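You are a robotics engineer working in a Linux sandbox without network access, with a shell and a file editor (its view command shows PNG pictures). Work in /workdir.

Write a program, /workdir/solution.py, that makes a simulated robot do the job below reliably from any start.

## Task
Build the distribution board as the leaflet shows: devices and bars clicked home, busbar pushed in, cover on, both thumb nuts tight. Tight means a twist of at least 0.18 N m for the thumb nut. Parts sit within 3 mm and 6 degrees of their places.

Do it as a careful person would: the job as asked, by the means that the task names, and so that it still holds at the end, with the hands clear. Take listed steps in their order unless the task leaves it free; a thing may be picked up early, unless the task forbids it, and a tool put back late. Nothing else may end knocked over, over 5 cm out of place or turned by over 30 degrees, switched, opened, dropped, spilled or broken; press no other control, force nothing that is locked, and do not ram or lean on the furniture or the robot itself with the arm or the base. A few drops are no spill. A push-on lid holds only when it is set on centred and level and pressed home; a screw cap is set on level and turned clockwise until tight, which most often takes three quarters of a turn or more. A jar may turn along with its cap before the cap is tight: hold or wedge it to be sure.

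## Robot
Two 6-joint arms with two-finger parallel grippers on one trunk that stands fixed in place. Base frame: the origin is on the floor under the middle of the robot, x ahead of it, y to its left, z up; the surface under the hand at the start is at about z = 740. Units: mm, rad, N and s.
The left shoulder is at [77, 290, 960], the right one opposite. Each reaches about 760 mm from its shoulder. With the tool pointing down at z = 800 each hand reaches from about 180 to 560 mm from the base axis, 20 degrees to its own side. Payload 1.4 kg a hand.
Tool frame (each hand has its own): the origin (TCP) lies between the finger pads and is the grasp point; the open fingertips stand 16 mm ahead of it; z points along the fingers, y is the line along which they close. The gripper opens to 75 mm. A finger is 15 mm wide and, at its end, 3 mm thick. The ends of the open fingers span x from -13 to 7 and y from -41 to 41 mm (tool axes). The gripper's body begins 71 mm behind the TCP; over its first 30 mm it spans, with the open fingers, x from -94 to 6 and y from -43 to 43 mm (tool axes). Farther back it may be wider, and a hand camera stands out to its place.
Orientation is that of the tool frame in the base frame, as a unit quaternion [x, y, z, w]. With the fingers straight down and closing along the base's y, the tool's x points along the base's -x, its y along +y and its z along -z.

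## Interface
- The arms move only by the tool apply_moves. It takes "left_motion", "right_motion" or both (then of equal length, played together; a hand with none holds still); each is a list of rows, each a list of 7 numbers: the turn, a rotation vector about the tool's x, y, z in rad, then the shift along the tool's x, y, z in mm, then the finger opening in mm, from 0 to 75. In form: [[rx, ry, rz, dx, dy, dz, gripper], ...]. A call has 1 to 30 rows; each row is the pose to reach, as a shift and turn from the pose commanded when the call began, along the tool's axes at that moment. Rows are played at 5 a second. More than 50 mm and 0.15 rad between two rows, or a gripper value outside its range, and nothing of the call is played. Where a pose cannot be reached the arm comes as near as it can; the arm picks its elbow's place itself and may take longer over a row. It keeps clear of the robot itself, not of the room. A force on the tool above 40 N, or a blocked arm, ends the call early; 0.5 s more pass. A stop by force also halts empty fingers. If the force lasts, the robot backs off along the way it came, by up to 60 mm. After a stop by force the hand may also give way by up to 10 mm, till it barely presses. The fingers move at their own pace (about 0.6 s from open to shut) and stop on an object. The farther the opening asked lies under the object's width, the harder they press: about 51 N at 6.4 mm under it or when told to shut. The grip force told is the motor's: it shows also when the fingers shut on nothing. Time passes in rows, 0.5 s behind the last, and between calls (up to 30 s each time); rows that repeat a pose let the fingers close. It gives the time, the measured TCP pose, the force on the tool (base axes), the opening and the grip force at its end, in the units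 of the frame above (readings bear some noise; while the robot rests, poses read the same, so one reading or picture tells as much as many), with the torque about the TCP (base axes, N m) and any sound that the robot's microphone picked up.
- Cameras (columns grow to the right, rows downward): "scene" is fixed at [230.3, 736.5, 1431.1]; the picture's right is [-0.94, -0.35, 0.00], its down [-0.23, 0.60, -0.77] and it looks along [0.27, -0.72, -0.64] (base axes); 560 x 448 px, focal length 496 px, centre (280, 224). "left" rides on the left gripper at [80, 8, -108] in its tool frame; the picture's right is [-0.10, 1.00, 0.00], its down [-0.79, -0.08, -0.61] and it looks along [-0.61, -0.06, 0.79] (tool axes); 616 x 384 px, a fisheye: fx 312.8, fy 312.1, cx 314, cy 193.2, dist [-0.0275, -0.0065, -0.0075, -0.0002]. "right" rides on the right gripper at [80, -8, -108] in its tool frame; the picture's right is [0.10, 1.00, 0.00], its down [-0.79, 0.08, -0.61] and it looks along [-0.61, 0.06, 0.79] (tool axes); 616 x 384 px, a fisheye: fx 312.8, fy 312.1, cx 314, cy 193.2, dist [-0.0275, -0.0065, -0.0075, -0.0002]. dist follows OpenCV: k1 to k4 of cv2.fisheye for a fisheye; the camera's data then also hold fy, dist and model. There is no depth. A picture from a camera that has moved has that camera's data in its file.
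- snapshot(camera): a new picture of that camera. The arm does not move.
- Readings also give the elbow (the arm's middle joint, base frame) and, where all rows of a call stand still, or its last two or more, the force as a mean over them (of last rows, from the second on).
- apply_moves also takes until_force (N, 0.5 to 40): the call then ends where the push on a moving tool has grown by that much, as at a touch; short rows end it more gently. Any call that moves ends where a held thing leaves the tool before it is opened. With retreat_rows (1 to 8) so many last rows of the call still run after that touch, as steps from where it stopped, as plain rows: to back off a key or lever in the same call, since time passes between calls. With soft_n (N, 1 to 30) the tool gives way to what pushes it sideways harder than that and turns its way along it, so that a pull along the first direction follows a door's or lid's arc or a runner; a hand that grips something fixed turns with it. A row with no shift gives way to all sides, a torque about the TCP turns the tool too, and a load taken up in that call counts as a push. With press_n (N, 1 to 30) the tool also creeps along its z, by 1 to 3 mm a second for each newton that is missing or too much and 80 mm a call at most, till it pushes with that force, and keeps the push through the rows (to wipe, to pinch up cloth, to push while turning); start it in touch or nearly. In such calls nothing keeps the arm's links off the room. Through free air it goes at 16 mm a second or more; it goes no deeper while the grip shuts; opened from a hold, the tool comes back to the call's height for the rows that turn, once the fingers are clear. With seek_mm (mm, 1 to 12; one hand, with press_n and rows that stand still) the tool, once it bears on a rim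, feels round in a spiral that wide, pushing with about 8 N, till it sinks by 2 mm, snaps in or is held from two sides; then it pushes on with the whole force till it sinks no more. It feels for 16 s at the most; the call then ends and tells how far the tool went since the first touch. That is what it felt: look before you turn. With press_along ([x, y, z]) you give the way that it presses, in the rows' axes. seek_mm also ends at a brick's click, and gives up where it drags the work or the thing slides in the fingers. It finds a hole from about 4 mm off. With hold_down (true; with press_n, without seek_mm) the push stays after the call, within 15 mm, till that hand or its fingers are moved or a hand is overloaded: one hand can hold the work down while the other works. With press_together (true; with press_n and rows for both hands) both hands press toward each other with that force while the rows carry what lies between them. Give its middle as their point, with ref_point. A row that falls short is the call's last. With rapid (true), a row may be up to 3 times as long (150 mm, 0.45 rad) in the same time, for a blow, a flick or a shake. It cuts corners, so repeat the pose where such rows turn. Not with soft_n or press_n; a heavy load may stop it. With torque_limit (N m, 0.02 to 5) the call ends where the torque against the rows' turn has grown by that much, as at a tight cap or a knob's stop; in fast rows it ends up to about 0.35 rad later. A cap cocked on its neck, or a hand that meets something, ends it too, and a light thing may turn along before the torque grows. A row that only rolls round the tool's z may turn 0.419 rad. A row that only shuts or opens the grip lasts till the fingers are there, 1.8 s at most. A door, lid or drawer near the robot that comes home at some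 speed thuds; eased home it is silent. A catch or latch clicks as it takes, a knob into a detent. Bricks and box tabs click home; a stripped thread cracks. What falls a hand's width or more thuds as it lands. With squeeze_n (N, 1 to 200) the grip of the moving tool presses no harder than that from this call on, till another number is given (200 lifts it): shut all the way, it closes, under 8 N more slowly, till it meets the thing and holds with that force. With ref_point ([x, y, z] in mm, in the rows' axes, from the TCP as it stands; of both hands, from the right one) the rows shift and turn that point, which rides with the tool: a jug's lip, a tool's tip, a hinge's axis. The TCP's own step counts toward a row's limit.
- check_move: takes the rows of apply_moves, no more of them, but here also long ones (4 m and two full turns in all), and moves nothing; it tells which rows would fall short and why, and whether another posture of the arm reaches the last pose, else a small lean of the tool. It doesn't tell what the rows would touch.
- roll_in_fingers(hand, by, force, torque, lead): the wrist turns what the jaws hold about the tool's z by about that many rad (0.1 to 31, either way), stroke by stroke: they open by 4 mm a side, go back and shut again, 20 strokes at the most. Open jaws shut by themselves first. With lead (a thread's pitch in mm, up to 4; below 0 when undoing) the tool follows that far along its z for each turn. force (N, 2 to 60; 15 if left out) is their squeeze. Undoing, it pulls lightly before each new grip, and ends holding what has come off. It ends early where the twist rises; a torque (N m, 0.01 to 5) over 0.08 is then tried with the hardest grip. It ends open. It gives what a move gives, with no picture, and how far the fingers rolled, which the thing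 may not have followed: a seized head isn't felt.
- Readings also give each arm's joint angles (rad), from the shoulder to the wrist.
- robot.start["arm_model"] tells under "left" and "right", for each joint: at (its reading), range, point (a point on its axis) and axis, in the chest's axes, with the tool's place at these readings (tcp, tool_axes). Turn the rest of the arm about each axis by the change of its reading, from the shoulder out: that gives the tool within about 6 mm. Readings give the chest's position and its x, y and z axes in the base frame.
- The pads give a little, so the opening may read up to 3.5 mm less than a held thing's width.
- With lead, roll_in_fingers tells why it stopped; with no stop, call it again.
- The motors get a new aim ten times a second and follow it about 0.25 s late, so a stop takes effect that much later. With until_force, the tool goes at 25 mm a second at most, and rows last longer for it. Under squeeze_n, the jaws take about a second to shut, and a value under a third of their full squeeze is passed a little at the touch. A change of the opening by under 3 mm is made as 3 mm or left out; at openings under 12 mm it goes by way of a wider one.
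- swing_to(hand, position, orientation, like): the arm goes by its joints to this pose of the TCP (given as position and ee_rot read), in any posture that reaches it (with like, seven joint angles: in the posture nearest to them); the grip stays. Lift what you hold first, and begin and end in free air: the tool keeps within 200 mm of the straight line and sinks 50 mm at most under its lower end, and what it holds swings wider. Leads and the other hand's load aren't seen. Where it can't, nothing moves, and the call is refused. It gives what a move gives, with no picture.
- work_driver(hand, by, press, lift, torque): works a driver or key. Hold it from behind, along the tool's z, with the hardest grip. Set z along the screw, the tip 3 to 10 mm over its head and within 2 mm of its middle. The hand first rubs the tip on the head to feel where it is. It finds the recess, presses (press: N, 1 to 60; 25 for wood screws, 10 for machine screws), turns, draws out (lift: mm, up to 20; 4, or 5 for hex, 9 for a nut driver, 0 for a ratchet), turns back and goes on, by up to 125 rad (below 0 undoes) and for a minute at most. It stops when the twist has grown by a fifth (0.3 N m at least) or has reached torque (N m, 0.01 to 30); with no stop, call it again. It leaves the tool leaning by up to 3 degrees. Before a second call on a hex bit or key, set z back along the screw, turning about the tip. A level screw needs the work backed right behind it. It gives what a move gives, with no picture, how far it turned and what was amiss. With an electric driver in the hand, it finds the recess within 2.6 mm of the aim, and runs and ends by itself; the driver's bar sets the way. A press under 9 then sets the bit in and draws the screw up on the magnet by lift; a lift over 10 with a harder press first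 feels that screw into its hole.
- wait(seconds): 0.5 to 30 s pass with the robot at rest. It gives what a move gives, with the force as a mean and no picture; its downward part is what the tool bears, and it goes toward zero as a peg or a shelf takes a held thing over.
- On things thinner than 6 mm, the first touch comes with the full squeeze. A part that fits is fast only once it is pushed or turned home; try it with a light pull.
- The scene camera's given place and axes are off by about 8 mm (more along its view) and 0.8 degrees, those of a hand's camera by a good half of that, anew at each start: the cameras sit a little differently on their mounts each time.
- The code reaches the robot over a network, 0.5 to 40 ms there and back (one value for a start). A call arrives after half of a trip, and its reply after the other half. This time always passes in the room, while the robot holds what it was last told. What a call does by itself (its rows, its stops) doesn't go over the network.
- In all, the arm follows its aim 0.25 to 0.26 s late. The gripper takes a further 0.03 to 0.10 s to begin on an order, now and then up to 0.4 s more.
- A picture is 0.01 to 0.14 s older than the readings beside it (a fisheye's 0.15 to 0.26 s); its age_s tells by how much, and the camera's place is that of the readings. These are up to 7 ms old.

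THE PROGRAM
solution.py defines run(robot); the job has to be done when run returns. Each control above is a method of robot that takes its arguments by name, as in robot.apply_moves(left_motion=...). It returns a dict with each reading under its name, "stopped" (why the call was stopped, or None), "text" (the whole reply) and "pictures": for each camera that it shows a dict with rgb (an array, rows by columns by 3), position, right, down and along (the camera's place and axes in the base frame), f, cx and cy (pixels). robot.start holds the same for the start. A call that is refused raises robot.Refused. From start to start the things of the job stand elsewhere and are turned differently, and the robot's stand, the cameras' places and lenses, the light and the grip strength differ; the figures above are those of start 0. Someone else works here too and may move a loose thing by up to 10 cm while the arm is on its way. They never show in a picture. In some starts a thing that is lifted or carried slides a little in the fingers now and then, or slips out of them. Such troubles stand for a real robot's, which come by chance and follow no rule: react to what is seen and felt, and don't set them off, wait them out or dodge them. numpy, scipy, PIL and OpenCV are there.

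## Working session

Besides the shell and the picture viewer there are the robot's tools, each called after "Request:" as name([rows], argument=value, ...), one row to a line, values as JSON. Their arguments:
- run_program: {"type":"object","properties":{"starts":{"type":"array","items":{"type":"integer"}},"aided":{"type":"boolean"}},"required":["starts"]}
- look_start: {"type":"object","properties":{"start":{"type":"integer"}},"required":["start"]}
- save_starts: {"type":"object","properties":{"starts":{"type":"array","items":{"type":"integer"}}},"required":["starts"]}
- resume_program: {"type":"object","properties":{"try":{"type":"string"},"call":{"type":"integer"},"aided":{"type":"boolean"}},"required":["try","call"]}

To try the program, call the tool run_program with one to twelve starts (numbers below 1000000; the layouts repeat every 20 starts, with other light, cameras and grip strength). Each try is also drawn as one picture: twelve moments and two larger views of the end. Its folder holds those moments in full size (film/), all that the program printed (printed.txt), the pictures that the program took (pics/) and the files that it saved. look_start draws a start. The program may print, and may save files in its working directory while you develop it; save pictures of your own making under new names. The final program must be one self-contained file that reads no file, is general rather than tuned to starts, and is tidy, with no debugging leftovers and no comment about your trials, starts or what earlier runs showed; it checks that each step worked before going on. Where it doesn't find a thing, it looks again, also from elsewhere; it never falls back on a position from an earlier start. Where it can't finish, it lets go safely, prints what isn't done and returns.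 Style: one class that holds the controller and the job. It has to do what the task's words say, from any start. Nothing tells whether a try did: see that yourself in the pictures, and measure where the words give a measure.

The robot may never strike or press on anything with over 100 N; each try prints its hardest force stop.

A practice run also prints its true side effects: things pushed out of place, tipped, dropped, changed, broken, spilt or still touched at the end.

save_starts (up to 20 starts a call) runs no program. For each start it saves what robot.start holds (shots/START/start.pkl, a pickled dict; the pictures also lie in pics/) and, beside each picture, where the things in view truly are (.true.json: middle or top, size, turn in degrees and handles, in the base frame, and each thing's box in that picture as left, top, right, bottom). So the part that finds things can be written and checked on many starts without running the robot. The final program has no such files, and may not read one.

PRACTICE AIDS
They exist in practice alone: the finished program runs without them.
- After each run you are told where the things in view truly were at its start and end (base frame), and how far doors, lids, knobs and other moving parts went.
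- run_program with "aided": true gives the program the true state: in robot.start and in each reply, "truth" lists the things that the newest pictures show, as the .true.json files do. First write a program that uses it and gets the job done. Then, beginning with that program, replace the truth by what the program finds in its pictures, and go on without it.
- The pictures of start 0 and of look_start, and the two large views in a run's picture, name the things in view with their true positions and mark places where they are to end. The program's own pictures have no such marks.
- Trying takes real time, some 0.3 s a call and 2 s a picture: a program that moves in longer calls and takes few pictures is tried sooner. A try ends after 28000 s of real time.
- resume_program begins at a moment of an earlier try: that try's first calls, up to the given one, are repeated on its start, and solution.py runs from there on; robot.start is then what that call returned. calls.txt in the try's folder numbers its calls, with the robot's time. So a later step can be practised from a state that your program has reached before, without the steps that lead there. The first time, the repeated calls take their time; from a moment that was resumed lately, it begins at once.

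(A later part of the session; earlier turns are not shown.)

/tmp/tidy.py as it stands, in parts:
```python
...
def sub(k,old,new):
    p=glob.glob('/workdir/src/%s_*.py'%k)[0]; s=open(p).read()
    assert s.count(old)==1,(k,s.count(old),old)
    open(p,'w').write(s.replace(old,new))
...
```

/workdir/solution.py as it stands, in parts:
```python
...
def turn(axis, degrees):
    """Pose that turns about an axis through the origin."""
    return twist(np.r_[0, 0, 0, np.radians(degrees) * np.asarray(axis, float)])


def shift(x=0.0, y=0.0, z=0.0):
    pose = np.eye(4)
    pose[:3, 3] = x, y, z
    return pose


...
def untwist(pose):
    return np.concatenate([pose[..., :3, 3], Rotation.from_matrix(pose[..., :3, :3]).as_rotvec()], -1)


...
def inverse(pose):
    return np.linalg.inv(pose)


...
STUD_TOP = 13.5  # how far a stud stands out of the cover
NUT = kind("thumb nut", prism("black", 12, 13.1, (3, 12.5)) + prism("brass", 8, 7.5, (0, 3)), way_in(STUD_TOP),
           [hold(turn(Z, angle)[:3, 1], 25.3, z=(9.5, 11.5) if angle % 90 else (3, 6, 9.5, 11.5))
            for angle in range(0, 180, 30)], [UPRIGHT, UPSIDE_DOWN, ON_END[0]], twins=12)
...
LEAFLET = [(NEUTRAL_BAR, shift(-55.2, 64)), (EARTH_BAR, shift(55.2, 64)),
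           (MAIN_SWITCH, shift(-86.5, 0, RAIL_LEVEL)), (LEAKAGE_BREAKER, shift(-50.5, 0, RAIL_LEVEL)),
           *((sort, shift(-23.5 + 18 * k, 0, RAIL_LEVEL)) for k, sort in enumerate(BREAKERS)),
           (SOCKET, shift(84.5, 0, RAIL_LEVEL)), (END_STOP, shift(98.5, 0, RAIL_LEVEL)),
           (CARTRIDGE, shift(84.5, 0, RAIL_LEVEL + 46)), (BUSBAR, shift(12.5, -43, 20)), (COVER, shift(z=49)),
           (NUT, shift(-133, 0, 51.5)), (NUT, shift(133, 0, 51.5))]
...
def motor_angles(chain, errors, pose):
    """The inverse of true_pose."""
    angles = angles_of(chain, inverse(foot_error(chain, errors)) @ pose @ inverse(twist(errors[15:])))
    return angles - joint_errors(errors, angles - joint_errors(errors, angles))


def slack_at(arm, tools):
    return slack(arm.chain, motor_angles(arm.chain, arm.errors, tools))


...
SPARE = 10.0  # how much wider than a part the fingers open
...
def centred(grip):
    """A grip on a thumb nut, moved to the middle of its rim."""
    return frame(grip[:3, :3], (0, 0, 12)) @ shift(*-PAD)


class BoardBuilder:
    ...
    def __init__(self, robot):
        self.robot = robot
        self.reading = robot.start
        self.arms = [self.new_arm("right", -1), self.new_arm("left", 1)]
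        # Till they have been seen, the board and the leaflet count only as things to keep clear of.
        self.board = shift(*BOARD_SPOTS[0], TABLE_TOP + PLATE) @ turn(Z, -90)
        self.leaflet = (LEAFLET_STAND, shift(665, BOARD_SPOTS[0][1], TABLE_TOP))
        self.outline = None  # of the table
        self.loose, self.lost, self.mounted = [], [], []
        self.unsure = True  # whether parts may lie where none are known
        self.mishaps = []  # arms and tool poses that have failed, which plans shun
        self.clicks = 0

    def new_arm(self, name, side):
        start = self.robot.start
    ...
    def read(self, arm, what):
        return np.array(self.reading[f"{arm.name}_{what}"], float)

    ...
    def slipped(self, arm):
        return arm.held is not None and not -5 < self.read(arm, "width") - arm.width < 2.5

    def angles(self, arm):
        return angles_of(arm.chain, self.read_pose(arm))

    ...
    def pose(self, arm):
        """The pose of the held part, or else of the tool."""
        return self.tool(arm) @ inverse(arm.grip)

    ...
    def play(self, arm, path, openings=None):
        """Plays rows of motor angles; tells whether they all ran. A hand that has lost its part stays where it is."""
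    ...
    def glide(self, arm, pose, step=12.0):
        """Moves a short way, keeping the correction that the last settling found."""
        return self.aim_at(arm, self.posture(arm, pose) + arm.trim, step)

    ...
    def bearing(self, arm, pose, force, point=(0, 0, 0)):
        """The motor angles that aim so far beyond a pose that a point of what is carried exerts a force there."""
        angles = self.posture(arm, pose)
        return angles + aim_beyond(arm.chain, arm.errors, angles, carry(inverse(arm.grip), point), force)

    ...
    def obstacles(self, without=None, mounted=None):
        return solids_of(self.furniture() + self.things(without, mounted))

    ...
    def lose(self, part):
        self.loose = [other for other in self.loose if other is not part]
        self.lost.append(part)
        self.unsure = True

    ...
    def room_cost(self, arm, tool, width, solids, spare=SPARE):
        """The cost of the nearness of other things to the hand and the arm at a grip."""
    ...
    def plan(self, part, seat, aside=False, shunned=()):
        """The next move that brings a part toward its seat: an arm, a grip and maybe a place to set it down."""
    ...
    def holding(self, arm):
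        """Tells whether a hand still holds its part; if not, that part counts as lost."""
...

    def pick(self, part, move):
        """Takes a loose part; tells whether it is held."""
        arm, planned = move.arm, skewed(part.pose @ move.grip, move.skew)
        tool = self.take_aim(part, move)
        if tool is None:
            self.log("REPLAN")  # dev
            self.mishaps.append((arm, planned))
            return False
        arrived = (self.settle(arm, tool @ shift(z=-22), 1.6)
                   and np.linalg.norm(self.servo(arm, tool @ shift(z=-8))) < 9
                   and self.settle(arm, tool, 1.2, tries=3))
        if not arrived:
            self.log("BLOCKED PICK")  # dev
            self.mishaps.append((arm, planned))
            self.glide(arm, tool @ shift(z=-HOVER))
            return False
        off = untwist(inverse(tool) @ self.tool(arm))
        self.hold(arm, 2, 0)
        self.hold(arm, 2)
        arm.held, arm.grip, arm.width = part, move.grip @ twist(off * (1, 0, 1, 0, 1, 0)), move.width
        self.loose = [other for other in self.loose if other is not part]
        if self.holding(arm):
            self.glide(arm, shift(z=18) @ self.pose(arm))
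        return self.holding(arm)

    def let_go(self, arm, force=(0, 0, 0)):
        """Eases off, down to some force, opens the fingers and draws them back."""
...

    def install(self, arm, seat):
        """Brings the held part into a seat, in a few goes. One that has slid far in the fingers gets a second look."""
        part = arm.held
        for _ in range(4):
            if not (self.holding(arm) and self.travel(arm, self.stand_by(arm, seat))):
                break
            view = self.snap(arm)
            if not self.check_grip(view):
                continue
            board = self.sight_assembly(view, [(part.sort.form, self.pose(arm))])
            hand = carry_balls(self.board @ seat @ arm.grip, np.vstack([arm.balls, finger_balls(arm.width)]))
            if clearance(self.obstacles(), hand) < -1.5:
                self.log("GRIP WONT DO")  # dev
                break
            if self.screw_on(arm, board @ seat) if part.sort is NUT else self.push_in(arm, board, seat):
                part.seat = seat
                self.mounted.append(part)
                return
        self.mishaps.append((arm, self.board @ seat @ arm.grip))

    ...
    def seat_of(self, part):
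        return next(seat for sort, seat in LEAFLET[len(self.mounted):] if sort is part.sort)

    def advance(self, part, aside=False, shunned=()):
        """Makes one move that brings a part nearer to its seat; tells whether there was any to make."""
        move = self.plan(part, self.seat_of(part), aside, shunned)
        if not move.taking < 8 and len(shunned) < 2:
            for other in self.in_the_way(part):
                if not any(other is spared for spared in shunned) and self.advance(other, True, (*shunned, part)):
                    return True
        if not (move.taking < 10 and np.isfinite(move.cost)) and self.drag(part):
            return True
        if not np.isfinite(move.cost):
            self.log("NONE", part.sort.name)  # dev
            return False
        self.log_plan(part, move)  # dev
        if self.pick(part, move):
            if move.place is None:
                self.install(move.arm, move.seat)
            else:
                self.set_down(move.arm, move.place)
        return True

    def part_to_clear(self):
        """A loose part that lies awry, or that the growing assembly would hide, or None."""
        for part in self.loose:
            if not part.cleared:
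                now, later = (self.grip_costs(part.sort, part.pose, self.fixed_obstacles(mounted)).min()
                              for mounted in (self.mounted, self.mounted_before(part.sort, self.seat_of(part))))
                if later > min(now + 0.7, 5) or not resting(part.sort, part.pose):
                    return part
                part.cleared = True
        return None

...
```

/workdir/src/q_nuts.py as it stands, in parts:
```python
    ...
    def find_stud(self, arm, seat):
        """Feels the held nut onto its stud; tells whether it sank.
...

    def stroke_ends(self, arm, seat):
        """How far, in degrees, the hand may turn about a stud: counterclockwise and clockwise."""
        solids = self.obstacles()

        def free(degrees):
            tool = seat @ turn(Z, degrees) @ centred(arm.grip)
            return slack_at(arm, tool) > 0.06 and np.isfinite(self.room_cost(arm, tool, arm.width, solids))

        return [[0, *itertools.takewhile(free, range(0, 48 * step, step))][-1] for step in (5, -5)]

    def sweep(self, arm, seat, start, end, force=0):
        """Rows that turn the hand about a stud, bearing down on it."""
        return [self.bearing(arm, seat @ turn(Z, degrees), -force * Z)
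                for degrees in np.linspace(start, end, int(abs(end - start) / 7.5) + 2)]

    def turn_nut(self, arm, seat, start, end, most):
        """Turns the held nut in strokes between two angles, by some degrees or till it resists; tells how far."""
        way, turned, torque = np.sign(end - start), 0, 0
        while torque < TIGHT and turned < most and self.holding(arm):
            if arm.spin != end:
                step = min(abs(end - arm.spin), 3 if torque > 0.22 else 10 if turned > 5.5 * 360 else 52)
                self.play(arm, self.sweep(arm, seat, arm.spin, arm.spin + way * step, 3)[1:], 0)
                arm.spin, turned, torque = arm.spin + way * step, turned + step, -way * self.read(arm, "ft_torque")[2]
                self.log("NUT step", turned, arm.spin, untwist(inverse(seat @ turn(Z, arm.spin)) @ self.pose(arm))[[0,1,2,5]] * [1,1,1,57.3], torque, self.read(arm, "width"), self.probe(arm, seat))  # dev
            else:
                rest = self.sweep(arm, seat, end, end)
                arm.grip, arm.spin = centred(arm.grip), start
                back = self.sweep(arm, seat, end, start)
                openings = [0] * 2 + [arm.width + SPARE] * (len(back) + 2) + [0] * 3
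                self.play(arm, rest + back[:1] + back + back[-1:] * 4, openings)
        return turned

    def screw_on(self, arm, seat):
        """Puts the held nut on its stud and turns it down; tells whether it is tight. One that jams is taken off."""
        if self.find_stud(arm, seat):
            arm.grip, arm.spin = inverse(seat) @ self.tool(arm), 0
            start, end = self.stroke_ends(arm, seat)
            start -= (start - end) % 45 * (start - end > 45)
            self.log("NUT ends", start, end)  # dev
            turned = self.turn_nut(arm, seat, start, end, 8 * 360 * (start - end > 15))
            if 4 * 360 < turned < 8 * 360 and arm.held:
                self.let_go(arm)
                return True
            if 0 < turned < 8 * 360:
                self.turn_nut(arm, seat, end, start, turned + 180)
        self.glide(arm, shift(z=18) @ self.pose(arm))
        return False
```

```bash
cd /workdir && cat > /tmp/t3.py <<'EOF'
exec(open('/tmp/tidy.py').read().split("sub('a'")[0])
p='/workdir/src/q_nuts.py'; s=open(p).read()
s=s[:s.index('    def stroke_ends(')]+'''    def stroke_ends(self, arm, seat):
        """How far, in degrees, the hand may turn about a stud: counterclockwise and clockwise.
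        A nearly stretched arm strays from its aim, so the elbow stays well bent."""
        solids, bend = self.obstacles(), min(self.angles(arm)[2] - 0.1, 0.6)

        def free(degrees):
            tool = seat @ turn(Z, degrees) @ centred(arm.grip)
            return (slack_at(arm, tool) > 0.06 and motor_angles(arm.chain, arm.errors, tool)[2] > bend
                    and np.isfinite(self.room_cost(arm, tool, arm.width, solids)))

        return [[0, *itertools.takewhile(free, range(0, 48 * step, step))][-1] for step in (5, -5)]

    def sweep(self, arm, seat, start, end, force=0):
        """Rows that turn the hand about a stud, bearing down on it."""
        return [self.bearing(arm, seat @ turn(Z, degrees), -force * Z)
                for degrees in np.linspace(start, end, int(abs(end - start) / 7.5) + 2)]

    def grip_anew(self, arm, seat, start):
        """Lets go of a nut on its stud, turns the hand back and grips again; after a miss, less far back."""
        nut, end, rest = arm.held, arm.spin, self.sweep(arm, seat, arm.spin, arm.spin)
        arm.grip = centred(arm.grip)
        for quarters in range(4):
            back = self.sweep(arm, seat, arm.spin, spin := start + (end - start) * quarters // 4)
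            openings = [0] * len(rest) + [arm.width + SPARE] * (len(back) + 2) + [0] * 3
            arm.held = None
            self.play(arm, rest + back[:1] + back + back[-1:] * 4, openings)
            arm.held, arm.spin, rest = nut, spin, []
            if not self.slipped(arm):
                break
            self.log("NUT MISSED", quarters)  # dev

    def turn_nut(self, arm, seat, start, end):
        """Turns the held nut in strokes between two angles, for more than its thread allows; tells whether it resists."""
        way, torque = np.sign(end - start), 0
        while self.holding(arm) and torque < TIGHT and -180 < self.turned < THREAD:
            if arm.spin == end:
                self.grip_anew(arm, seat, start)
            else:
                step = way * min(abs(end - arm.spin), 3 if torque > 0.22 else 10 if self.turned > 5.5 * 360 else 52)
                self.play(arm, self.sweep(arm, seat, arm.spin, arm.spin + step, 3)[1:], 0)
                arm.spin, self.turned = arm.spin + step, self.turned - step
                torque = -way * self.read(arm, "ft_torque")[2]
                self.log("NUT step", self.turned, arm.spin, untwist(inverse(seat @ turn(Z, arm.spin)) @ self.pose(arm))[[0,1,2,5]] * [1,1,1,57.3], torque, self.read(arm, "width"), self.probe(arm, seat))  # dev
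        return arm.held is not None and torque >= TIGHT

    def screw_down(self, arm, seat):
        """Turns down the held nut, which sits on its stud; tells whether it is tight. One that jams is taken off."""
        nut, arm.grip, arm.spin = arm.held, inverse(seat) @ self.tool(arm), 0
        start, end = self.stroke_ends(arm, seat)
        start -= (start - end) % 45 * (start - end > 45)
        self.log("NUT ends", start, end)  # dev
        if start - end > 15 and self.turn_nut(arm, seat, start, end):
            if self.turned > THREAD / 2:
                self.let_go(arm)
                return True
            self.turn_nut(arm, seat, end, start)
        if arm.held and 0 < self.turned < THREAD:
            self.let_go(arm)
            self.lose(nut)
        elif arm.held:
            self.turned = 0
            self.glide(arm, shift(z=18) @ self.pose(arm))
        return False

    def screw_on(self, arm, seat):
        """Puts the held nut on its stud and turns it down; tells whether it is tight."""
        self.turned = 0
        if self.find_stud(arm, seat):
            return self.screw_down(arm, seat)
        self.glide(arm, shift(z=18) @ self.pose(arm))
        return False

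    def on_stud(self, part):
        """Whether a loose part is a nut that sits on the stud whose turn it is."""
        sort, seat = LEAFLET[len(self.mounted)]
        place = inverse(self.board @ seat) @ part.pose
        return part.sort is sort is NUT and np.linalg.norm(place[:2, 3]) < 7 and place[2, 3] < STUD_TOP - 2

    def finish_nut(self, nut):
        """Goes on with a nut that sits on its stud; tells whether a hand can reach it."""
        move = self.plan(nut, self.seat_of(nut))
        self.log("RESUME NUT", move.cost, move.place is None, self.turned, (inverse(self.board @ move.seat) @ nut.pose)[:3, 3])  # dev
        if np.isfinite(move.cost) and self.pick(nut, move, lift=0):
            seat = self.board @ move.seat
            if self.screw_down(move.arm, shift(*(self.pose(move.arm) - seat)[:2, 3]) @ seat):
                self.tick_off(nut, move.seat)
        return np.isfinite(move.cost)
'''
open(p,'w').write(s)
sub('m','''TIGHT = ''','''THREAD = 8 * 360  # more degrees than a thumb nut needs to run down its stud
TIGHT = ''')
sub('m','''        self.clicks = 0
''','''        self.clicks = 0
        self.turned = 0  # degrees, of the nut that is being screwed on
''')
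sub('p','def pick(self, part, move):','def pick(self, part, move, lift=18):')
sub('p','''self.glide(arm, shift(z=18) @ self.pose(arm))
        return self.holding(arm)''','''self.glide(arm, shift(z=lift) @ self.pose(arm))
        return self.holding(arm)''')
sub('p','''                part.seat = seat
                self.mounted.append(part)
                return
''','''                self.tick_off(part, seat)
                return
''')
sub('p','''    def install(self''','''    def tick_off(self, part, seat):
        part.seat, self.turned = seat, 0
        self.mounted.append(part)

    def install(self''')
sub('r','''        move = self.plan(part, self.seat_of(part), aside, shunned)
''','''        if self.on_stud(part):
            return self.finish_nut(part)
        move = self.plan(part, self.seat_of(part), aside, shunned)
''')
sub('r','''            if not part.cleared:''','''            if not (part.cleared or self.on_stud(part)):''')
EOF
python /tmp/t3.py; python dev/build.py final; python /tmp/unused.py | grep -v "self$"; awk 'length>120' solution.py; cat dev/jam.py dev/res.py
```

```text
2424 lines
unused function run
unused function __init__
shadows stroke_ends bend
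        """Turns the held nut in strokes between two angles, for more than its thread allows; tells whether it resists."""
_turn_nut=BoardBuilder.turn_nut; _J=[0]
def _jam(self,arm,seat,start,end,most):
    _J[0]+=1
    if _J[0]==1 and int(self.robot.start['left_position'][0]*10)%2:
        self.log('DROP fake jam'); return _turn_nut(self,arm,seat,start,end,400)
    return _turn_nut(self,arm,seat,start,end,most)
BoardBuilder.turn_nut=_jam
def run(robot):
    b,_=restore(robot,RUN,CALL)
    b.leaflet=(LEAFLET_STAND,b.leaflet[1]); BoardBuilder.look_round=lambda s:None
    b.work()
```

```bash
cd /workdir; ls; ls src dev runs | head -120; cat src/q_nuts.py
```

```text
dev
pics
runs
shots
solution.py
src
start0
tmp
dev:
base0.py
base1.py
boards.py
build.py
cam.py
dettest.py
dettest2.py
dlib.py
drops.py
dt.sh
e1.py
e10.py
e11.py
e12.py
e2.py
e3.py
e4.py
e5.py
e6.py
e7.py
e8.py
e9.py
elbow.py
ev.sh
fb2.py
fb3.py
fb4.py
fingfit.py
fingfit2.py
fitboard.py
grips.py
griptest.py
hooks.py
ht.sh
hunttest.py
ins.py
jam.py
kfit.py
kfit2.py
kfit3.py
kin.py
leaf.py
lensfit.py
lg.sh
lib.py
mkhunt.py
mont.py
nuts.py
parts0.py
parts1.py
plantest.py
pt.sh
raw.sh
res.py
resid.py
show.py
strokes.py
t1.py
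t2.py
truthpose.py
unused.py
why.py

runs:
002_start0
003_start0
004_start0
005_start1
005_start2
005_start21
005_start3
005_start4
005_start9
006_start3
007_start1
007_start18
007_start19
007_start5
008_start0
008_start1
008_start2
008_start7
009_start2
010_start2
011_start10
011_start13
012_start13
013_start13
014_start13
015_start13
016_start0
016_start10
016_start11
016_start13
017_start0
018_start0
019_start0
020_start0
021_start0
022_start0
023_start0
024_start0
025_start0
026_start0
027_start0
028_start0
029_start101
029_start102
029_start103
029_start104
030_start101
030_start105
030_start106
030_start108
030_start109
030_start112
030_start114
030_start116
031_start200
    # ---- thumb nuts

    def find_stud(self, arm, seat):
        """Feels the held nut onto its stud; tells whether it sank.

        The camera errs mostly along its line of sight, so the height of a touch also tells the error sideways."""
        sight = inverse(seat)[:3, :3] @ (seat[:3, 3] + STUD_TOP * Z - (self.tool(arm) @ arm.mount)[:3, 3])
        slant = sight[:2] / sight[2]

        def place():
            return (inverse(seat) @ self.pose(arm))[:3, 3]

        def touch(spot, height):
            self.glide(arm, seat @ shift(*place()[:2], height + 7))
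            self.settle(arm, seat @ shift(*spot, height + 6), 0.9, tries=5)
            self.servo(arm, seat @ shift(*spot, height + 2))
            self.push(arm, seat @ shift(*spot, height - 3), -2 * Z)
            return place()[2]

        # Of two touches this far apart, at least one meets the stud's top rather than the hole.
        top = max(touch(unit(slant)[::-1] * (aside, -aside), STUD_TOP) for aside in (3, -3))
        centre = slant * (top + FLEX - STUD_TOP)
        self.log("NUT top", top, centre)  # dev
        for attempt in range(4 if abs(top - STUD_TOP) < 8 else 0):
            touch(centre, top)
            drag = 1.0
            for count in range(10 + 5 * attempt):
                miss = place() - (*centre, top)
                self.log("  chord", count, miss, drag)  # dev
                if miss[2] < -1.8 or np.linalg.norm(miss[:2]) > 5.5:
                    break
                spot = centre + min(1.2 + 0.25 * count, 3.5) * np.array([np.cos(2.4 * count), np.sin(2.4 * count)])
                way = unit(spot - place()[:2])
                self.push(arm, seat @ shift(*spot, top), seat[:3, :3] @ np.r_[drag * way, -2.5], step=6.0)
                drag = np.clip(drag + 0.25 * (spot - place()[:2]) @ way, 0, 4.5)
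            self.push(arm, seat @ shift(*place()[:2], top - 6), -4 * Z)
            if 4.5 < top - place()[2] < 9 and np.linalg.norm(place()[:2] - centre) < 9:
                self.push(arm, self.pose(arm), -Z)
                return True
        return False

    def stroke_ends(self, arm, seat):
        """How far, in degrees, the hand may turn about a stud: counterclockwise and clockwise.
        A nearly stretched arm strays from its aim, so the elbow stays well bent."""
        solids, bend = self.obstacles(), min(self.angles(arm)[2] - 0.1, 0.6)

        def free(degrees):
            tool = seat @ turn(Z, degrees) @ centred(arm.grip)
            return (slack_at(arm, tool) > 0.06 and motor_angles(arm.chain, arm.errors, tool)[2] > bend
                    and np.isfinite(self.room_cost(arm, tool, arm.width, solids)))

        return [[0, *itertools.takewhile(free, range(0, 48 * step, step))][-1] for step in (5, -5)]

    def sweep(self, arm, seat, start, end, force=0):
        """Rows that turn the hand about a stud, bearing down on it."""
        return [self.bearing(arm, seat @ turn(Z, degrees), -force * Z)
                for degrees in np.linspace(start, end, int(abs(end - start) / 7.5) + 2)]

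    def grip_anew(self, arm, seat, start):
        """Lets go of a nut on its stud, turns the hand back and grips again; after a miss, less far back."""
        nut, end, rest = arm.held, arm.spin, self.sweep(arm, seat, arm.spin, arm.spin)
        arm.grip = centred(arm.grip)
        for quarters in range(4):
            back = self.sweep(arm, seat, arm.spin, spin := start + (end - start) * quarters // 4)
            openings = [0] * len(rest) + [arm.width + SPARE] * (len(back) + 2) + [0] * 3
            arm.held = None
            self.play(arm, rest + back[:1] + back + back[-1:] * 4, openings)
            arm.held, arm.spin, rest = nut, spin, []
            if not self.slipped(arm):
                break
            self.log("NUT MISSED", quarters)  # dev

    def turn_nut(self, arm, seat, start, end):
        """Turns the held nut in strokes between two angles, for more than its thread allows; tells whether it resists."""
        way, torque = np.sign(end - start), 0
        while self.holding(arm) and torque < TIGHT and -180 < self.turned < THREAD:
            if arm.spin == end:
                self.grip_anew(arm, seat, start)
            else:
                step = way * min(abs(end - arm.spin), 3 if torque > 0.22 else 10 if self.turned > 5.5 * 360 else 52)
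                self.play(arm, self.sweep(arm, seat, arm.spin, arm.spin + step, 3)[1:], 0)
                arm.spin, self.turned = arm.spin + step, self.turned - step
                torque = -way * self.read(arm, "ft_torque")[2]
                self.log("NUT step", self.turned, arm.spin, untwist(inverse(seat @ turn(Z, arm.spin)) @ self.pose(arm))[[0,1,2,5]] * [1,1,1,57.3], torque, self.read(arm, "width"), self.probe(arm, seat))  # dev
        return arm.held is not None and torque >= TIGHT

    def screw_down(self, arm, seat):
        """Turns down the held nut, which sits on its stud; tells whether it is tight. One that jams is taken off."""
        nut, arm.grip, arm.spin = arm.held, inverse(seat) @ self.tool(arm), 0
        start, end = self.stroke_ends(arm, seat)
        start -= (start - end) % 45 * (start - end > 45)
        self.log("NUT ends", start, end)  # dev
        if start - end > 15 and self.turn_nut(arm, seat, start, end):
            if self.turned > THREAD / 2:
                self.let_go(arm)
                return True
            self.turn_nut(arm, seat, end, start)
        if arm.held and 0 < self.turned < THREAD:
            self.let_go(arm)
            self.lose(nut)
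        elif arm.held:
            self.turned = 0
            self.glide(arm, shift(z=18) @ self.pose(arm))
        return False

    def screw_on(self, arm, seat):
        """Puts the held nut on its stud and turns it down; tells whether it is tight."""
        self.turned = 0
        if self.find_stud(arm, seat):
            return self.screw_down(arm, seat)
        self.glide(arm, shift(z=18) @ self.pose(arm))
        return False

    def on_stud(self, part):
        """Whether a loose part is a nut that sits on the stud whose turn it is."""
        sort, seat = LEAFLET[len(self.mounted)]
        place = inverse(self.board @ seat) @ part.pose
        return part.sort is sort is NUT and np.linalg.norm(place[:2, 3]) < 7 and place[2, 3] < STUD_TOP - 2

    def finish_nut(self, nut):
        """Goes on with a nut that sits on its stud; tells whether a hand can reach it."""
        move = self.plan(nut, self.seat_of(nut))
        self.log("RESUME NUT", move.cost, move.place is None, self.turned, (inverse(self.board @ move.seat) @ nut.pose)[:3, 3])  # dev
        if np.isfinite(move.cost) and self.pick(nut, move, lift=0):
            seat = self.board @ move.seat
            if self.screw_down(move.arm, shift(*(self.pose(move.arm) - seat)[:2, 3]) @ seat):
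                self.tick_off(nut, move.seat)
        return np.isfinite(move.cost)
```

```bash
cd /workdir; cat src/r_job.py; cat src/z_run.py; cat dev/hooks.py; cat dev/res.py; cat dev/jam.py; cat dev/build.py
```

```text
    # ---- the job

    def seat_of(self, part):
        return next(seat for sort, seat in LEAFLET[len(self.mounted):] if sort is part.sort)

    def advance(self, part, aside=False, shunned=()):
        """Makes one move that brings a part nearer to its seat; tells whether there was any to make."""
        if self.on_stud(part):
            return self.finish_nut(part)
        move = self.plan(part, self.seat_of(part), aside, shunned)
        if not move.taking < 8 and len(shunned) < 2:
            for other in self.in_the_way(part):
                if not any(other is spared for spared in shunned) and self.advance(other, True, (*shunned, part)):
                    return True
        if not (move.taking < 10 and np.isfinite(move.cost)) and self.drag(part):
            return True
        if not np.isfinite(move.cost):
            self.log("NONE", part.sort.name)  # dev
            return False
        self.log_plan(part, move)  # dev
        if self.pick(part, move):
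            if move.place is None:
                self.install(move.arm, move.seat)
            else:
                self.set_down(move.arm, move.place)
        return True

    def part_to_clear(self):
        """A loose part that lies awry, or that the growing assembly would hide, or None."""
        for part in self.loose:
            if not (part.cleared or self.on_stud(part)):
                now, later = (self.grip_costs(part.sort, part.pose, self.fixed_obstacles(mounted)).min()
                              for mounted in (self.mounted, self.mounted_before(part.sort, self.seat_of(part))))
                if later > min(now + 0.7, 5) or not resting(part.sort, part.pose):
                    return part
                part.cleared = True
        return None

    def next_part(self):
        """The part for the leaflet's next step: one that was left on the board, or else the easiest to take."""
        return min(self.needed(), key=lambda part: (resting(part.sort, part.pose),
                                                    self.grip_costs(part.sort, part.pose, self.obstacles(part)).min()))

    def build(self):
        """Works through the leaflet, till it is done or one step has taken too many tries."""
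        tries = 0
        while len(self.mounted) < len(LEAFLET) and tries < 28:
            count = len(self.mounted)
            self.checkpoint("step")  # dev
            if not all(any(self.put_back(arm) for _ in range(3)) for arm in self.arms if arm.held):
                break
            self.find_missing()
            if not self.needed():
                break
            part = self.part_to_clear() if tries < 14 else None
            if part:
                self.log("EARLY", part.sort.name)  # dev
                pose = part.pose
                part.cleared = not self.advance(part, True) or apart(pose, part.pose)[0] > 50
            elif not self.advance(part := self.next_part()):
                self.lose(part)
                tries += 6
            tries = tries + 1 if len(self.mounted) == count else 0

    def work(self):
        """Does the job, takes the hands clear, and tells what is not done."""
        try:
            if self.look_round():
                self.build()
            else:
                print("The board was not found.")
        except (self.robot.Refused, ValueError, IndexError) as error:
            import traceback; traceback.print_exc()  # dev
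            print("Stopped:", error)
        for arm in self.readiest_arms():
            if arm.held:
                self.put_back(arm)
            self.park(arm)
        for sort, _ in LEAFLET[len(self.mounted):]:
            print("Not done:", sort.name)
def run(robot):
    robot = Counting(robot)  # dev
    BoardBuilder(robot).work()
import pickle, time, os, json
np.set_printoptions(precision=2,suppress=True,linewidth=220)
_LOG=open('log.txt','w',buffering=1); _N=[0]; _T0=time.time()
class Counting:
    def __init__(self,r): self.r=r; self.start=r.start; self.Refused=r.Refused
    def __getattr__(self,k):
        f=getattr(self.r,k)
        def g(**kw): _N[0]+=1; return f(**kw)
        return g
def _log(self,*a): print('%.1f'%self.reading['clock'],*[('%.2f'%x if isinstance(x,float) else x) for x in a],file=_LOG)
def _extra(r): return ' | '.join(l[:300] for l in r['text'].split('\n') if not l.startswith(('left_','right_','chest','clock','stops so','right joints','left joints')))
LIMIT=2400
def _log_move(self,arm,rows,options):
    if self.reading['clock']>LIMIT: raise RuntimeError('time limit')
    r=self.reading; m=self.read_pose(arm)
    _log(self,'  #%d'%_N[0],arm.name[0],len(rows),'rows',m[:3,3].round(1),'err',(m[:3,3]-arm.aim[:3,3]).round(1),'F',self.read(arm,'ft_force'),'w',r[arm.name+'_width'],'g',r[arm.name+'_grasp_force'],options or '',_extra(r))
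_V=[0]
def _log_view(self,view,reply):
    view.n=_V[0]; _V[0]+=1; a=view.arm
    self.truth=reply.get('truth')
    pickle.dump(dict(hand=a.name,rgb=reply['pictures'][a.name]['rgb'],lens=a.lens,opening=view.opening,angles=view.angles,chain=a.chain,errors=a.errors,mount=a.mount,board=self.board,truth=reply.get('truth'),clock=self.reading['clock'],grip=a.grip,held=a.held and a.held.sort.name,loose=[(p.sort.name,p.pose) for p in self.loose],mounted=[(p.sort.name,p.seat) for p in self.mounted],other=[(o.chain,o.errors,self.angles(o)) for o in self.arms if o is not a][0]),open('v%03d.pkl'%view.n,'wb'))
    _log(self,'  #%d'%_N[0],'view',view.n,a.name)
def _log_plan(self,p,m):
    lean=lambda P:np.degrees(np.arccos(-(P@m.grip)[2,2]))
    self.log('PLAN',p.sort.name,m.arm.name,m.cost,'w',m.width,'lean',lean(p.pose),lean(self.board@m.seat if m.place is None else m.place),'skew',m.skew,'at',middle_of(p).round(),'seat' if m.place is None else m.place[:3,3],'real %.0f cpu %.0f'%(time.time()-_T0,time.process_time()))
_SHARED={**{s.name:s for s,_ in LEAFLET},**{'seat%d'%k:s for k,(_,s) in enumerate(LEAFLET)}}
def _checkpoint(self,tag,**extra):
    class P(pickle.Pickler):
        def persistent_id(s,o):
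            for k,v in _SHARED.items():
                if v is o: return k
    with open('cp%04d.pkl'%_N[0],'wb') as f: P(f).dump(({k:v for k,v in self.__dict__.items() if k not in('robot','reading','views')},extra))
    self.log('CHECKPOINT',tag,_N[0])
def restore(robot,run,call):
    class U(pickle.Unpickler):
        def persistent_load(s,k): return _SHARED[k]
    d,extra=U(open('/workdir/runs/%s/cp%04d.pkl'%(run,call),'rb')).load()
    b=BoardBuilder.__new__(BoardBuilder); b.__dict__.update(d); b.robot=Counting(robot); b.reading=robot.start; _N[0]=call
    return b,Record(**extra)
BoardBuilder.log=_log; BoardBuilder.log_move=_log_move; BoardBuilder.log_view=_log_view; BoardBuilder.log_plan=_log_plan; BoardBuilder.checkpoint=_checkpoint
BoardBuilder.probe=lambda *a:''
def run(robot):
    b,_=restore(robot,RUN,CALL)
    b.leaflet=(LEAFLET_STAND,b.leaflet[1]); BoardBuilder.look_round=lambda s:None
    b.work()
_turn_nut=BoardBuilder.turn_nut; _J=[0]
def _jam(self,arm,seat,start,end,most):
    _J[0]+=1
    if _J[0]==1 and int(self.robot.start['left_position'][0]*10)%2:
        self.log('DROP fake jam'); return _turn_nut(self,arm,seat,start,end,400)
    return _turn_nut(self,arm,seat,start,end,most)
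BoardBuilder.turn_nut=_jam
import sys,glob,re
def source():
    src=''
    for f in sorted(glob.glob('/workdir/src/[a-z]_*.py')):
        t=open(f).read().strip('\n')
        src+=('' if not src else '\n\n' if t.startswith('    ') else '\n\n\n')+t
    return src+'\n'
if __name__=='__main__':
    # build.py final | build.py dev [experiment.py ...] [NAME=value ...]
    src=source()
    if sys.argv[1]=='final':
        src=''.join(l for l in src.splitlines(True) if not l.rstrip().endswith('# dev'))
    else:
        src+='\n\n'+open('/workdir/dev/hooks.py').read()+''.join('\n'+(f+'\n' if '=' in f else open('/workdir/dev/'+f).read()) for f in sys.argv[2:])
    compile(src,'solution.py','exec'); open('/workdir/solution.py','w').write(src); print(len(src.splitlines()),'lines')
```

```bash
cd /workdir; cat src/p_handle.py
```

```text
    # ---- handling parts

    def best_fit(self, views, form, expected, starts, others, firm, enough):
        """Fits a shape from one start after another, till one of them shows enough of its edges."""
        best = Record(score=-1)
        for start in starts:
            best = max(best, fit_pose(views, form, start, REACHES, others, firm, expected), key=lambda fit: fit.score)
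            if best.score > enough:
                break
        return best

    def refit(self, part, view, spread=15):
        """Fits a loose part, whose place is known within some millimetres, to a view."""
        starts = [shift(x, y) @ part.pose for x, y in itertools.product((0, -spread / 2, spread / 2), repeat=2)]
        return self.best_fit([view], part.sort.form, part.pose, starts, self.things(without=part),
                             leeway(part.sort, part.pose, spread, 10), 0.55)

    def locate(self, part, view, spread=15):
        """The pose at which a view shows a loose part, or None if it is gone. A hidden part is taken on trust."""
        fit = self.refit(part, view, spread)
        gain, area = colour_gain(view, part.sort.form, fit.pose, self.things(without=part), 2)
        self.log("refit", part.sort.name, fit.score, gain / (area + 1), fit.count, fit.pose[:3, 3] - part.pose[:3, 3], apart(fit.pose, part.pose)[1])  # dev
        if fit.count < 20:
            return part.pose
        if credit(Record(edges=fit.score, colours=gain / (area + 1))) < 0.3 or gain < -0.25 * area:
            self.lose(part)
            return None
        part.pose = grounded(part.sort, fit.pose) if resting(part.sort, part.pose) else fit.pose
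        return fit.pose

    def check_grip(self, view):
        """Finds how the part sits in the fingers; tells whether that is about as expected."""
        arm = view.arm
        form, expected = arm.held.sort.form, self.pose(arm)
        slides = [np.eye(4), shift(z=6), shift(x=6), shift(x=-6)] + [turn(Y, degrees) for degrees in (-10, 10, -22, 22)]
        starts = [self.tool(arm) @ shift(*PAD) @ slide @ shift(*-PAD) @ inverse(arm.grip) for slide in slides]
        firm = firmness(arm.grip @ shift(*PAD), (4, 0.4, 4), (1, 6, 1))
        fit = max(fit_pose([view], form, expected, (5, 3, 2, 2), self.things(), firm, expected),
                  self.best_fit([view], form, expected, starts, self.things(), firm, 0.5),
                  key=lambda option: option.score - apart(option.pose, expected)[0] / 100)
        self.log("grip", fit.score, fit.count, untwist(inverse(arm.grip) @ inverse(fit.pose) @ self.tool(arm)) * [1, 1, 1, 57, 57, 57])  # dev
        arm.grip = inverse(fit.pose) @ self.tool(arm)
        return apart(fit.pose, expected)[0] < 5

    def holding(self, arm):
        """Tells whether a hand still holds its part; if not, that part counts as lost."""
        if self.slipped(arm):
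            self.log("LOST", arm.held.sort.name, self.read(arm, "width"), arm.width)  # dev
            part, tool = arm.held, self.tool(arm)
            self.let_go(arm)
            self.lose(part)
            self.mishaps.append((arm, tool))
        return arm.held is not None

    def take_aim(self, part, move):
        """Brings the open hand before a loose part; gives the tool pose that takes it, or None if the move won't do."""
        def tool_at(pose):
            return skewed(pose @ move.grip, move.skew)

        arm, planned = move.arm, tool_at(part.pose)
        sight = unit(middle_of(part) - (planned @ shift(z=-HOVER) @ arm.mount)[:3, 3])
        # A low camera hardly tells how far away a part is, so it looks from above first.
        overview = sight[2] > -0.55 and self.look_at(arm, middle_of(part), 0.4 * sight - Z, 200)
        if overview and self.locate(part, overview) is None:
            return None
        hover = tool_at(part.pose) @ shift(z=-HOVER)
        if not self.travel(arm, self.posture(arm, hover), min(move.width + SPARE, 75)):
            return None
        seen = self.locate(part, self.snap(arm), 2 if overview else 15)
        if seen is None or np.greater(apart(tool_at(seen), hover @ shift(z=HOVER)), (16, 10)).any():
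            return None
        cost = self.holding_cost(arm, tool_at(part.pose), move.width, self.obstacles(without=part))
        self.log("aim", cost, move.taking, apart(tool_at(part.pose), planned)[0])  # dev
        return tool_at(seen) if cost < move.taking + 4 or apart(tool_at(part.pose), planned)[0] < 3 else None

    def pick(self, part, move, lift=18):
        """Takes a loose part; tells whether it is held."""
        arm, planned = move.arm, skewed(part.pose @ move.grip, move.skew)
        tool = self.take_aim(part, move)
        if tool is None:
            self.log("REPLAN")  # dev
            self.mishaps.append((arm, planned))
            return False
        arrived = (self.settle(arm, tool @ shift(z=-22), 1.6)
                   and np.linalg.norm(self.servo(arm, tool @ shift(z=-8))) < 9
                   and self.settle(arm, tool, 1.2, tries=3))
        if not arrived:
            self.log("BLOCKED PICK")  # dev
            self.mishaps.append((arm, planned))
            self.glide(arm, tool @ shift(z=-HOVER))
            return False
        off = untwist(inverse(tool) @ self.tool(arm))
        self.hold(arm, 2, 0)
        self.hold(arm, 2)
        arm.held, arm.grip, arm.width = part, move.grip @ twist(off * (1, 0, 1, 0, 1, 0)), move.width
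        self.loose = [other for other in self.loose if other is not part]
        if self.holding(arm):
            self.glide(arm, shift(z=lift) @ self.pose(arm))
        return self.holding(arm)

    def let_go(self, arm, force=(0, 0, 0)):
        """Eases off, down to some force, opens the fingers and draws them back."""
        part, pose = arm.held, self.pose(arm)
        eased = self.bearing(arm, pose, np.array(force))
        part.pose, arm.held, arm.grip = pose, None, np.eye(4)
        self.aim_at(arm, eased + 0.5 * arm.trim, 25.0)
        tool = self.tool(arm)
        self.hold(arm, 2, min(max(arm.width, self.read(arm, "width")) + SPARE, 75))
        self.glide(arm, tool @ shift(z=-HOVER), 14.0)

    def set_down(self, arm, place):
        """Stands the held part on the table; tells whether the hand is free."""
        part = arm.held
        arrived = self.travel(arm, self.posture(arm, shift(z=20) @ place))
        if arrived:
            self.check_grip(self.snap(arm))
        tool = shift(z=4) @ place @ arm.grip
        if not (arrived and np.isfinite(self.holding_cost(arm, tool, arm.width, self.obstacles()))):
            self.mishaps.append((arm, place @ arm.grip))
            return arm.held is None
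        self.settle(arm, shift(z=7) @ place, 2.0)
        self.push(arm, shift(z=-2) @ place, -3 * Z, step=4.0)
        self.log("down", untwist(inverse(place) @ self.pose(arm)) * [1, 1, 1, 57, 57, 57])  # dev
        if self.holding(arm):
            self.let_go(arm)
            self.loose.append(part)
            part.pose = grounded(part.sort, part.pose)
            if apart(part.pose, place)[1] > 15:
                self.lose(part)
        return True

    def put_back(self, arm):
        """Sets the held part down wherever that is easiest, tilted if it has turned too far in the fingers."""
        part, middle, solids = arm.held, arm.held.sort.middle, self.obstacles()
        level = self.free_places(part, ())[0]
        tilted = DOWN @ inverse(arm.grip)
        tilted = shift(*-carry(tilted, middle)[:2], -carry(tilted, part.sort.form.corners)[..., 2].min()) @ tilted
        places = np.concatenate([level, [shift(*carry(place, middle)[:2], TABLE_TOP) @ turn(Z, 40 * k) @ tilted
                                         for k, place in enumerate(level)]])
        tools = places @ arm.grip
        costs = (self.reach_costs(arm, tools) + np.linalg.norm(tools[:, :3, 3] - self.tool(arm)[:3, 3], axis=1) / 200
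                 + np.repeat((0, 15), len(level)) + [self.table_cost(tool, arm.width) for tool in tools])
        options = [(costs[k] + self.room_cost(arm, tools[k], arm.width, solids), k) for k in costs.argsort()[:80]]
        return any(self.set_down(arm, places[k]) for cost, k in sorted(options)[:2] if np.isfinite(cost))

    def drag(self, part):
        """Slides a part that is hard to take where it lies, with a fingertip on its top; tells whether it tried."""
        slide = self.plan_drag(part)
        if slide is None:
            return False
        arm, planned = slide.arm, middle_of(part)
        self.log("DRAG", part.sort.name, arm.name, planned, slide.way, slide.tool[:3, 2])  # dev
        arrived = self.travel(arm, self.posture(arm, shift(z=30) @ slide.tool @ shift(z=-20)), 0)
        seen = self.locate(part, self.snap(arm)) if arrived else None
        if seen is None or np.linalg.norm(carry(seen, part.sort.middle) - planned) > 15:
            self.mishaps.append((arm, slide.tool))
            return True
        tool = shift(*carry(seen, part.sort.middle) - planned) @ slide.tool
        self.settle(arm, shift(z=8) @ tool, 1.5)
        self.push(arm, tool, -4 * Z, TIP)
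        steps = np.linspace(0, slide.way, int(np.linalg.norm(slide.way) / 5))
        self.play(arm, [self.bearing(arm, shift(*step) @ tool, -4 * Z, TIP) + arm.trim for step in steps])
        self.glide(arm, shift(z=30) @ self.tool(arm))
        part.pose = shift(*slide.way) @ part.pose
        self.lose(part)
        return True

    # ---- fitting parts

    def sight_assembly(self, view, others):
        """The pose of the board as one view finds it, which is the most exact for that hand near that place."""
        form = joined([(BOARD, np.eye(4))] + [(part.sort.form, part.seat) for part in self.mounted])
        others = others + [(part.sort.form, part.pose) for part in self.loose]
        starts = [shift(*view.camera[:3, :2] @ step) @ self.board for step in itertools.product((0, -6, 6), repeat=2)]
        fit = self.best_fit([view], form, self.board, starts, others, firmness(np.eye(4), 2.5, 0.3), 0.4)
        self.log("local board", fit.score, fit.count, untwist(inverse(self.board) @ fit.pose) * [1, 1, 1, 57, 57, 57])  # dev
        return fit.pose

    def before(self, sort, seat, distance, aside=0.0):
        """The pose on the board of a part that is on its way into a seat."""
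        return shift(*aside * sort.entry.aside - distance * sort.entry.way) @ seat

    def stand_by(self, arm, seat):
        """The posture in which a held part waits near its seat for the last look."""
        sort, solids, balls = arm.held.sort, self.obstacles(), self.riding_balls(arm, ())
        postures = [self.posture(arm, self.board @ self.before(sort, seat, sort.entry.lead + extra, aside))
                    for extra, aside in ((5, 14), (5, 9), (17, 14), (17, 9), (32, 9))]
        rooms = [min(self.gap(arm, angles, solids, balls), 9, 200 * slack(arm.chain, angles)) for angles in postures]
        return postures[np.argmax(rooms)]

    def ease_in(self, arm, board, seat):
        """Creeps up to a seat, and enters it only once the part is in line; tells whether the way was free."""
        sort = arm.held.sort
        way, depth = board[:3, :3] @ sort.entry.way, sort.entry.depth
        if not self.settle(arm, board @ self.before(sort, seat, sort.entry.lead, 5), 1.5, tries=4):
            return False
        for distance in np.arange(sort.entry.lead - 5, depth + 7, -5):
            self.servo(arm, board @ self.before(sort, seat, distance, 5))
        distance = depth + 6.0
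        while distance > 0:
            miss = self.servo(arm, board @ self.before(sort, seat, distance, 0.3))
            astray = np.linalg.norm(np.cross(miss, way))
            if astray > 7 or miss @ way < -11:
                return False
            distance -= 5 if distance < depth - 4 else 2.2 if astray < 0.9 or distance < depth + 1 else 0.6
        return True

    def drive(self, arm, pose, way, forces, point=(0, 0, 0)):
        """Pushes harder and harder till something clicks, then eases off; tells whether it did."""
        clicks = self.clicks
        for force in forces:
            whole = self.push(arm, pose, force * way, point)
            self.log("PUSH", force, untwist(inverse(pose) @ self.pose(arm)) * [1, 1, 1, 57, 57, 57])  # dev
            if self.clicks > clicks or not whole:
                break
        self.push(arm, pose, 2 * way, point)
        return self.clicks > clicks

    def inspect(self, arm, part, seat):
        """Looks at a part that should be in its seat; tells whether it is, and the board's pose."""
        view = self.snap(arm)
        board = self.sight_assembly(view, [(part.sort.form, self.board @ seat)])
        others = [(form, board @ inverse(self.board) @ pose) for form, pose in self.fixtures()]
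        starts = [board @ self.before(part.sort, seat, distance) for distance in (0, 5, part.sort.entry.depth)]
        fit = self.best_fit([view], part.sort.form, starts[0], starts, others, firmness(np.eye(4), 4, 3), 0.5)
        self.log("INSPECT", part.sort.name, fit.score, fit.count, untwist(inverse(board @ seat) @ fit.pose) * [1, 1, 1, 57, 57, 57])  # dev
        part.pose = self.board @ inverse(board) @ fit.pose
        return fit.score > 0.25 and np.less(apart(fit.pose, board @ seat), (3.2, 5)).all(), board

    def press_home(self, part, seat, board):
        """Presses a part that lies in its seat with shut fingers; tells whether it clicked."""
        way, spot = board[:3, :3] @ part.sort.entry.way, carry(board @ seat, part.sort.entry.button)
        solids = solids_of(self.furniture() + self.things() + [(part.sort.form, self.board @ seat)])
        best = self.fingertip([carry(self.board @ seat, part.sort.entry.button)], way, solids)
        self.log("PRESS", best.cost, best.cost < 99 and (best.arm.name, best.tool[:3, 2]))  # dev
        if not np.isfinite(best.cost):
            return False
        arm, tool = best.arm, shift(*spot) @ best.tool
        self.loose.append(part)
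        away = shift(*-14 * way) @ tool @ shift(z=-10)
        arrived = self.travel(arm, self.posture(arm, away), 0)
        self.loose.pop()
        if not arrived:
            self.mishaps.append((arm, tool))
            return False
        tool = self.sight_assembly(self.snap(arm), [(part.sort.form, part.pose)]) @ inverse(board) @ tool
        self.settle(arm, shift(*-5 * way) @ tool, 1.0)
        self.servo(arm, tool)
        clicked = self.drive(arm, tool, unit(2 * way + tool[:3, 2]), (6, 14, 20, 24, 28, 32), TIP)
        self.glide(arm, away)
        return clicked

    def press_in(self, arm, board, seat):
        """Pushes the held part, which has entered its seat, as far as it goes; tells whether it is in, or nearly."""
        entry, clicks = arm.held.sort.entry, self.clicks
        way, snug = board[:3, :3] @ entry.way, board[:3, :3] @ entry.snug

        def near(short):
            miss = (board @ seat - self.pose(arm))[:3, 3]
            self.log("SHORT", miss @ way, np.linalg.norm(np.cross(miss, way)), self.clicks > clicks)  # dev
            return self.clicks > clicks or miss @ way < short and np.linalg.norm(np.cross(miss, way)) < short + 2

        if snug.any():
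            self.push(arm, board @ seat, 0.5 * way + 4 * snug, step=8.0)
        self.push(arm, board @ seat, 5 * way + 2 * snug)
        if near(7) and self.clicks == clicks:
            self.drive(arm, board @ seat, way, (9,) if entry.button is None else (10, 15, 19, 23, 27))
        return near(3.5)

    def push_in(self, arm, board, seat):
        """Puts the held part into a seat, and tells whether it is home; one that sticks is drawn back."""
        part, entry, clicks = arm.held, arm.held.sort.entry, self.clicks
        entered = self.ease_in(arm, board, seat) and self.press_in(arm, board, seat)
        clicked = self.clicks > clicks
        self.log("ENTERED", entered, clicked)  # dev
        if not self.holding(arm):
            return False
        if not (entered or clicked):
            arm.trim = np.zeros(6)
            self.glide(arm, board @ self.before(part.sort, inverse(board) @ self.pose(arm), entry.lead + 5, 2))
            return False
        self.let_go(arm, (entry.button is None) * 1.5 * board[:3, :3] @ entry.way)
        placed, board = self.inspect(arm, part, seat)
        if clicked or placed and (entry.button is None or any(self.press_home(part, seat, board) for _ in range(2))):
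            return True
        self.loose.append(part)
        return False

    def tick_off(self, part, seat):
        part.seat, self.turned = seat, 0
        self.mounted.append(part)

    def install(self, arm, seat):
        """Brings the held part into a seat, in a few goes. One that has slid far in the fingers gets a second look."""
        part = arm.held
        for _ in range(4):
            if not (self.holding(arm) and self.travel(arm, self.stand_by(arm, seat))):
                break
            view = self.snap(arm)
            if not self.check_grip(view):
                continue
            board = self.sight_assembly(view, [(part.sort.form, self.pose(arm))])
            hand = carry_balls(self.board @ seat @ arm.grip, np.vstack([arm.balls, finger_balls(arm.width)]))
            if clearance(self.obstacles(), hand) < -1.5:
                self.log("GRIP WONT DO")  # dev
                break
            if self.screw_on(arm, board @ seat) if part.sort is NUT else self.push_in(arm, board, seat):
                self.tick_off(part, seat)
                return
        self.mishaps.append((arm, self.board @ seat @ arm.grip))
```

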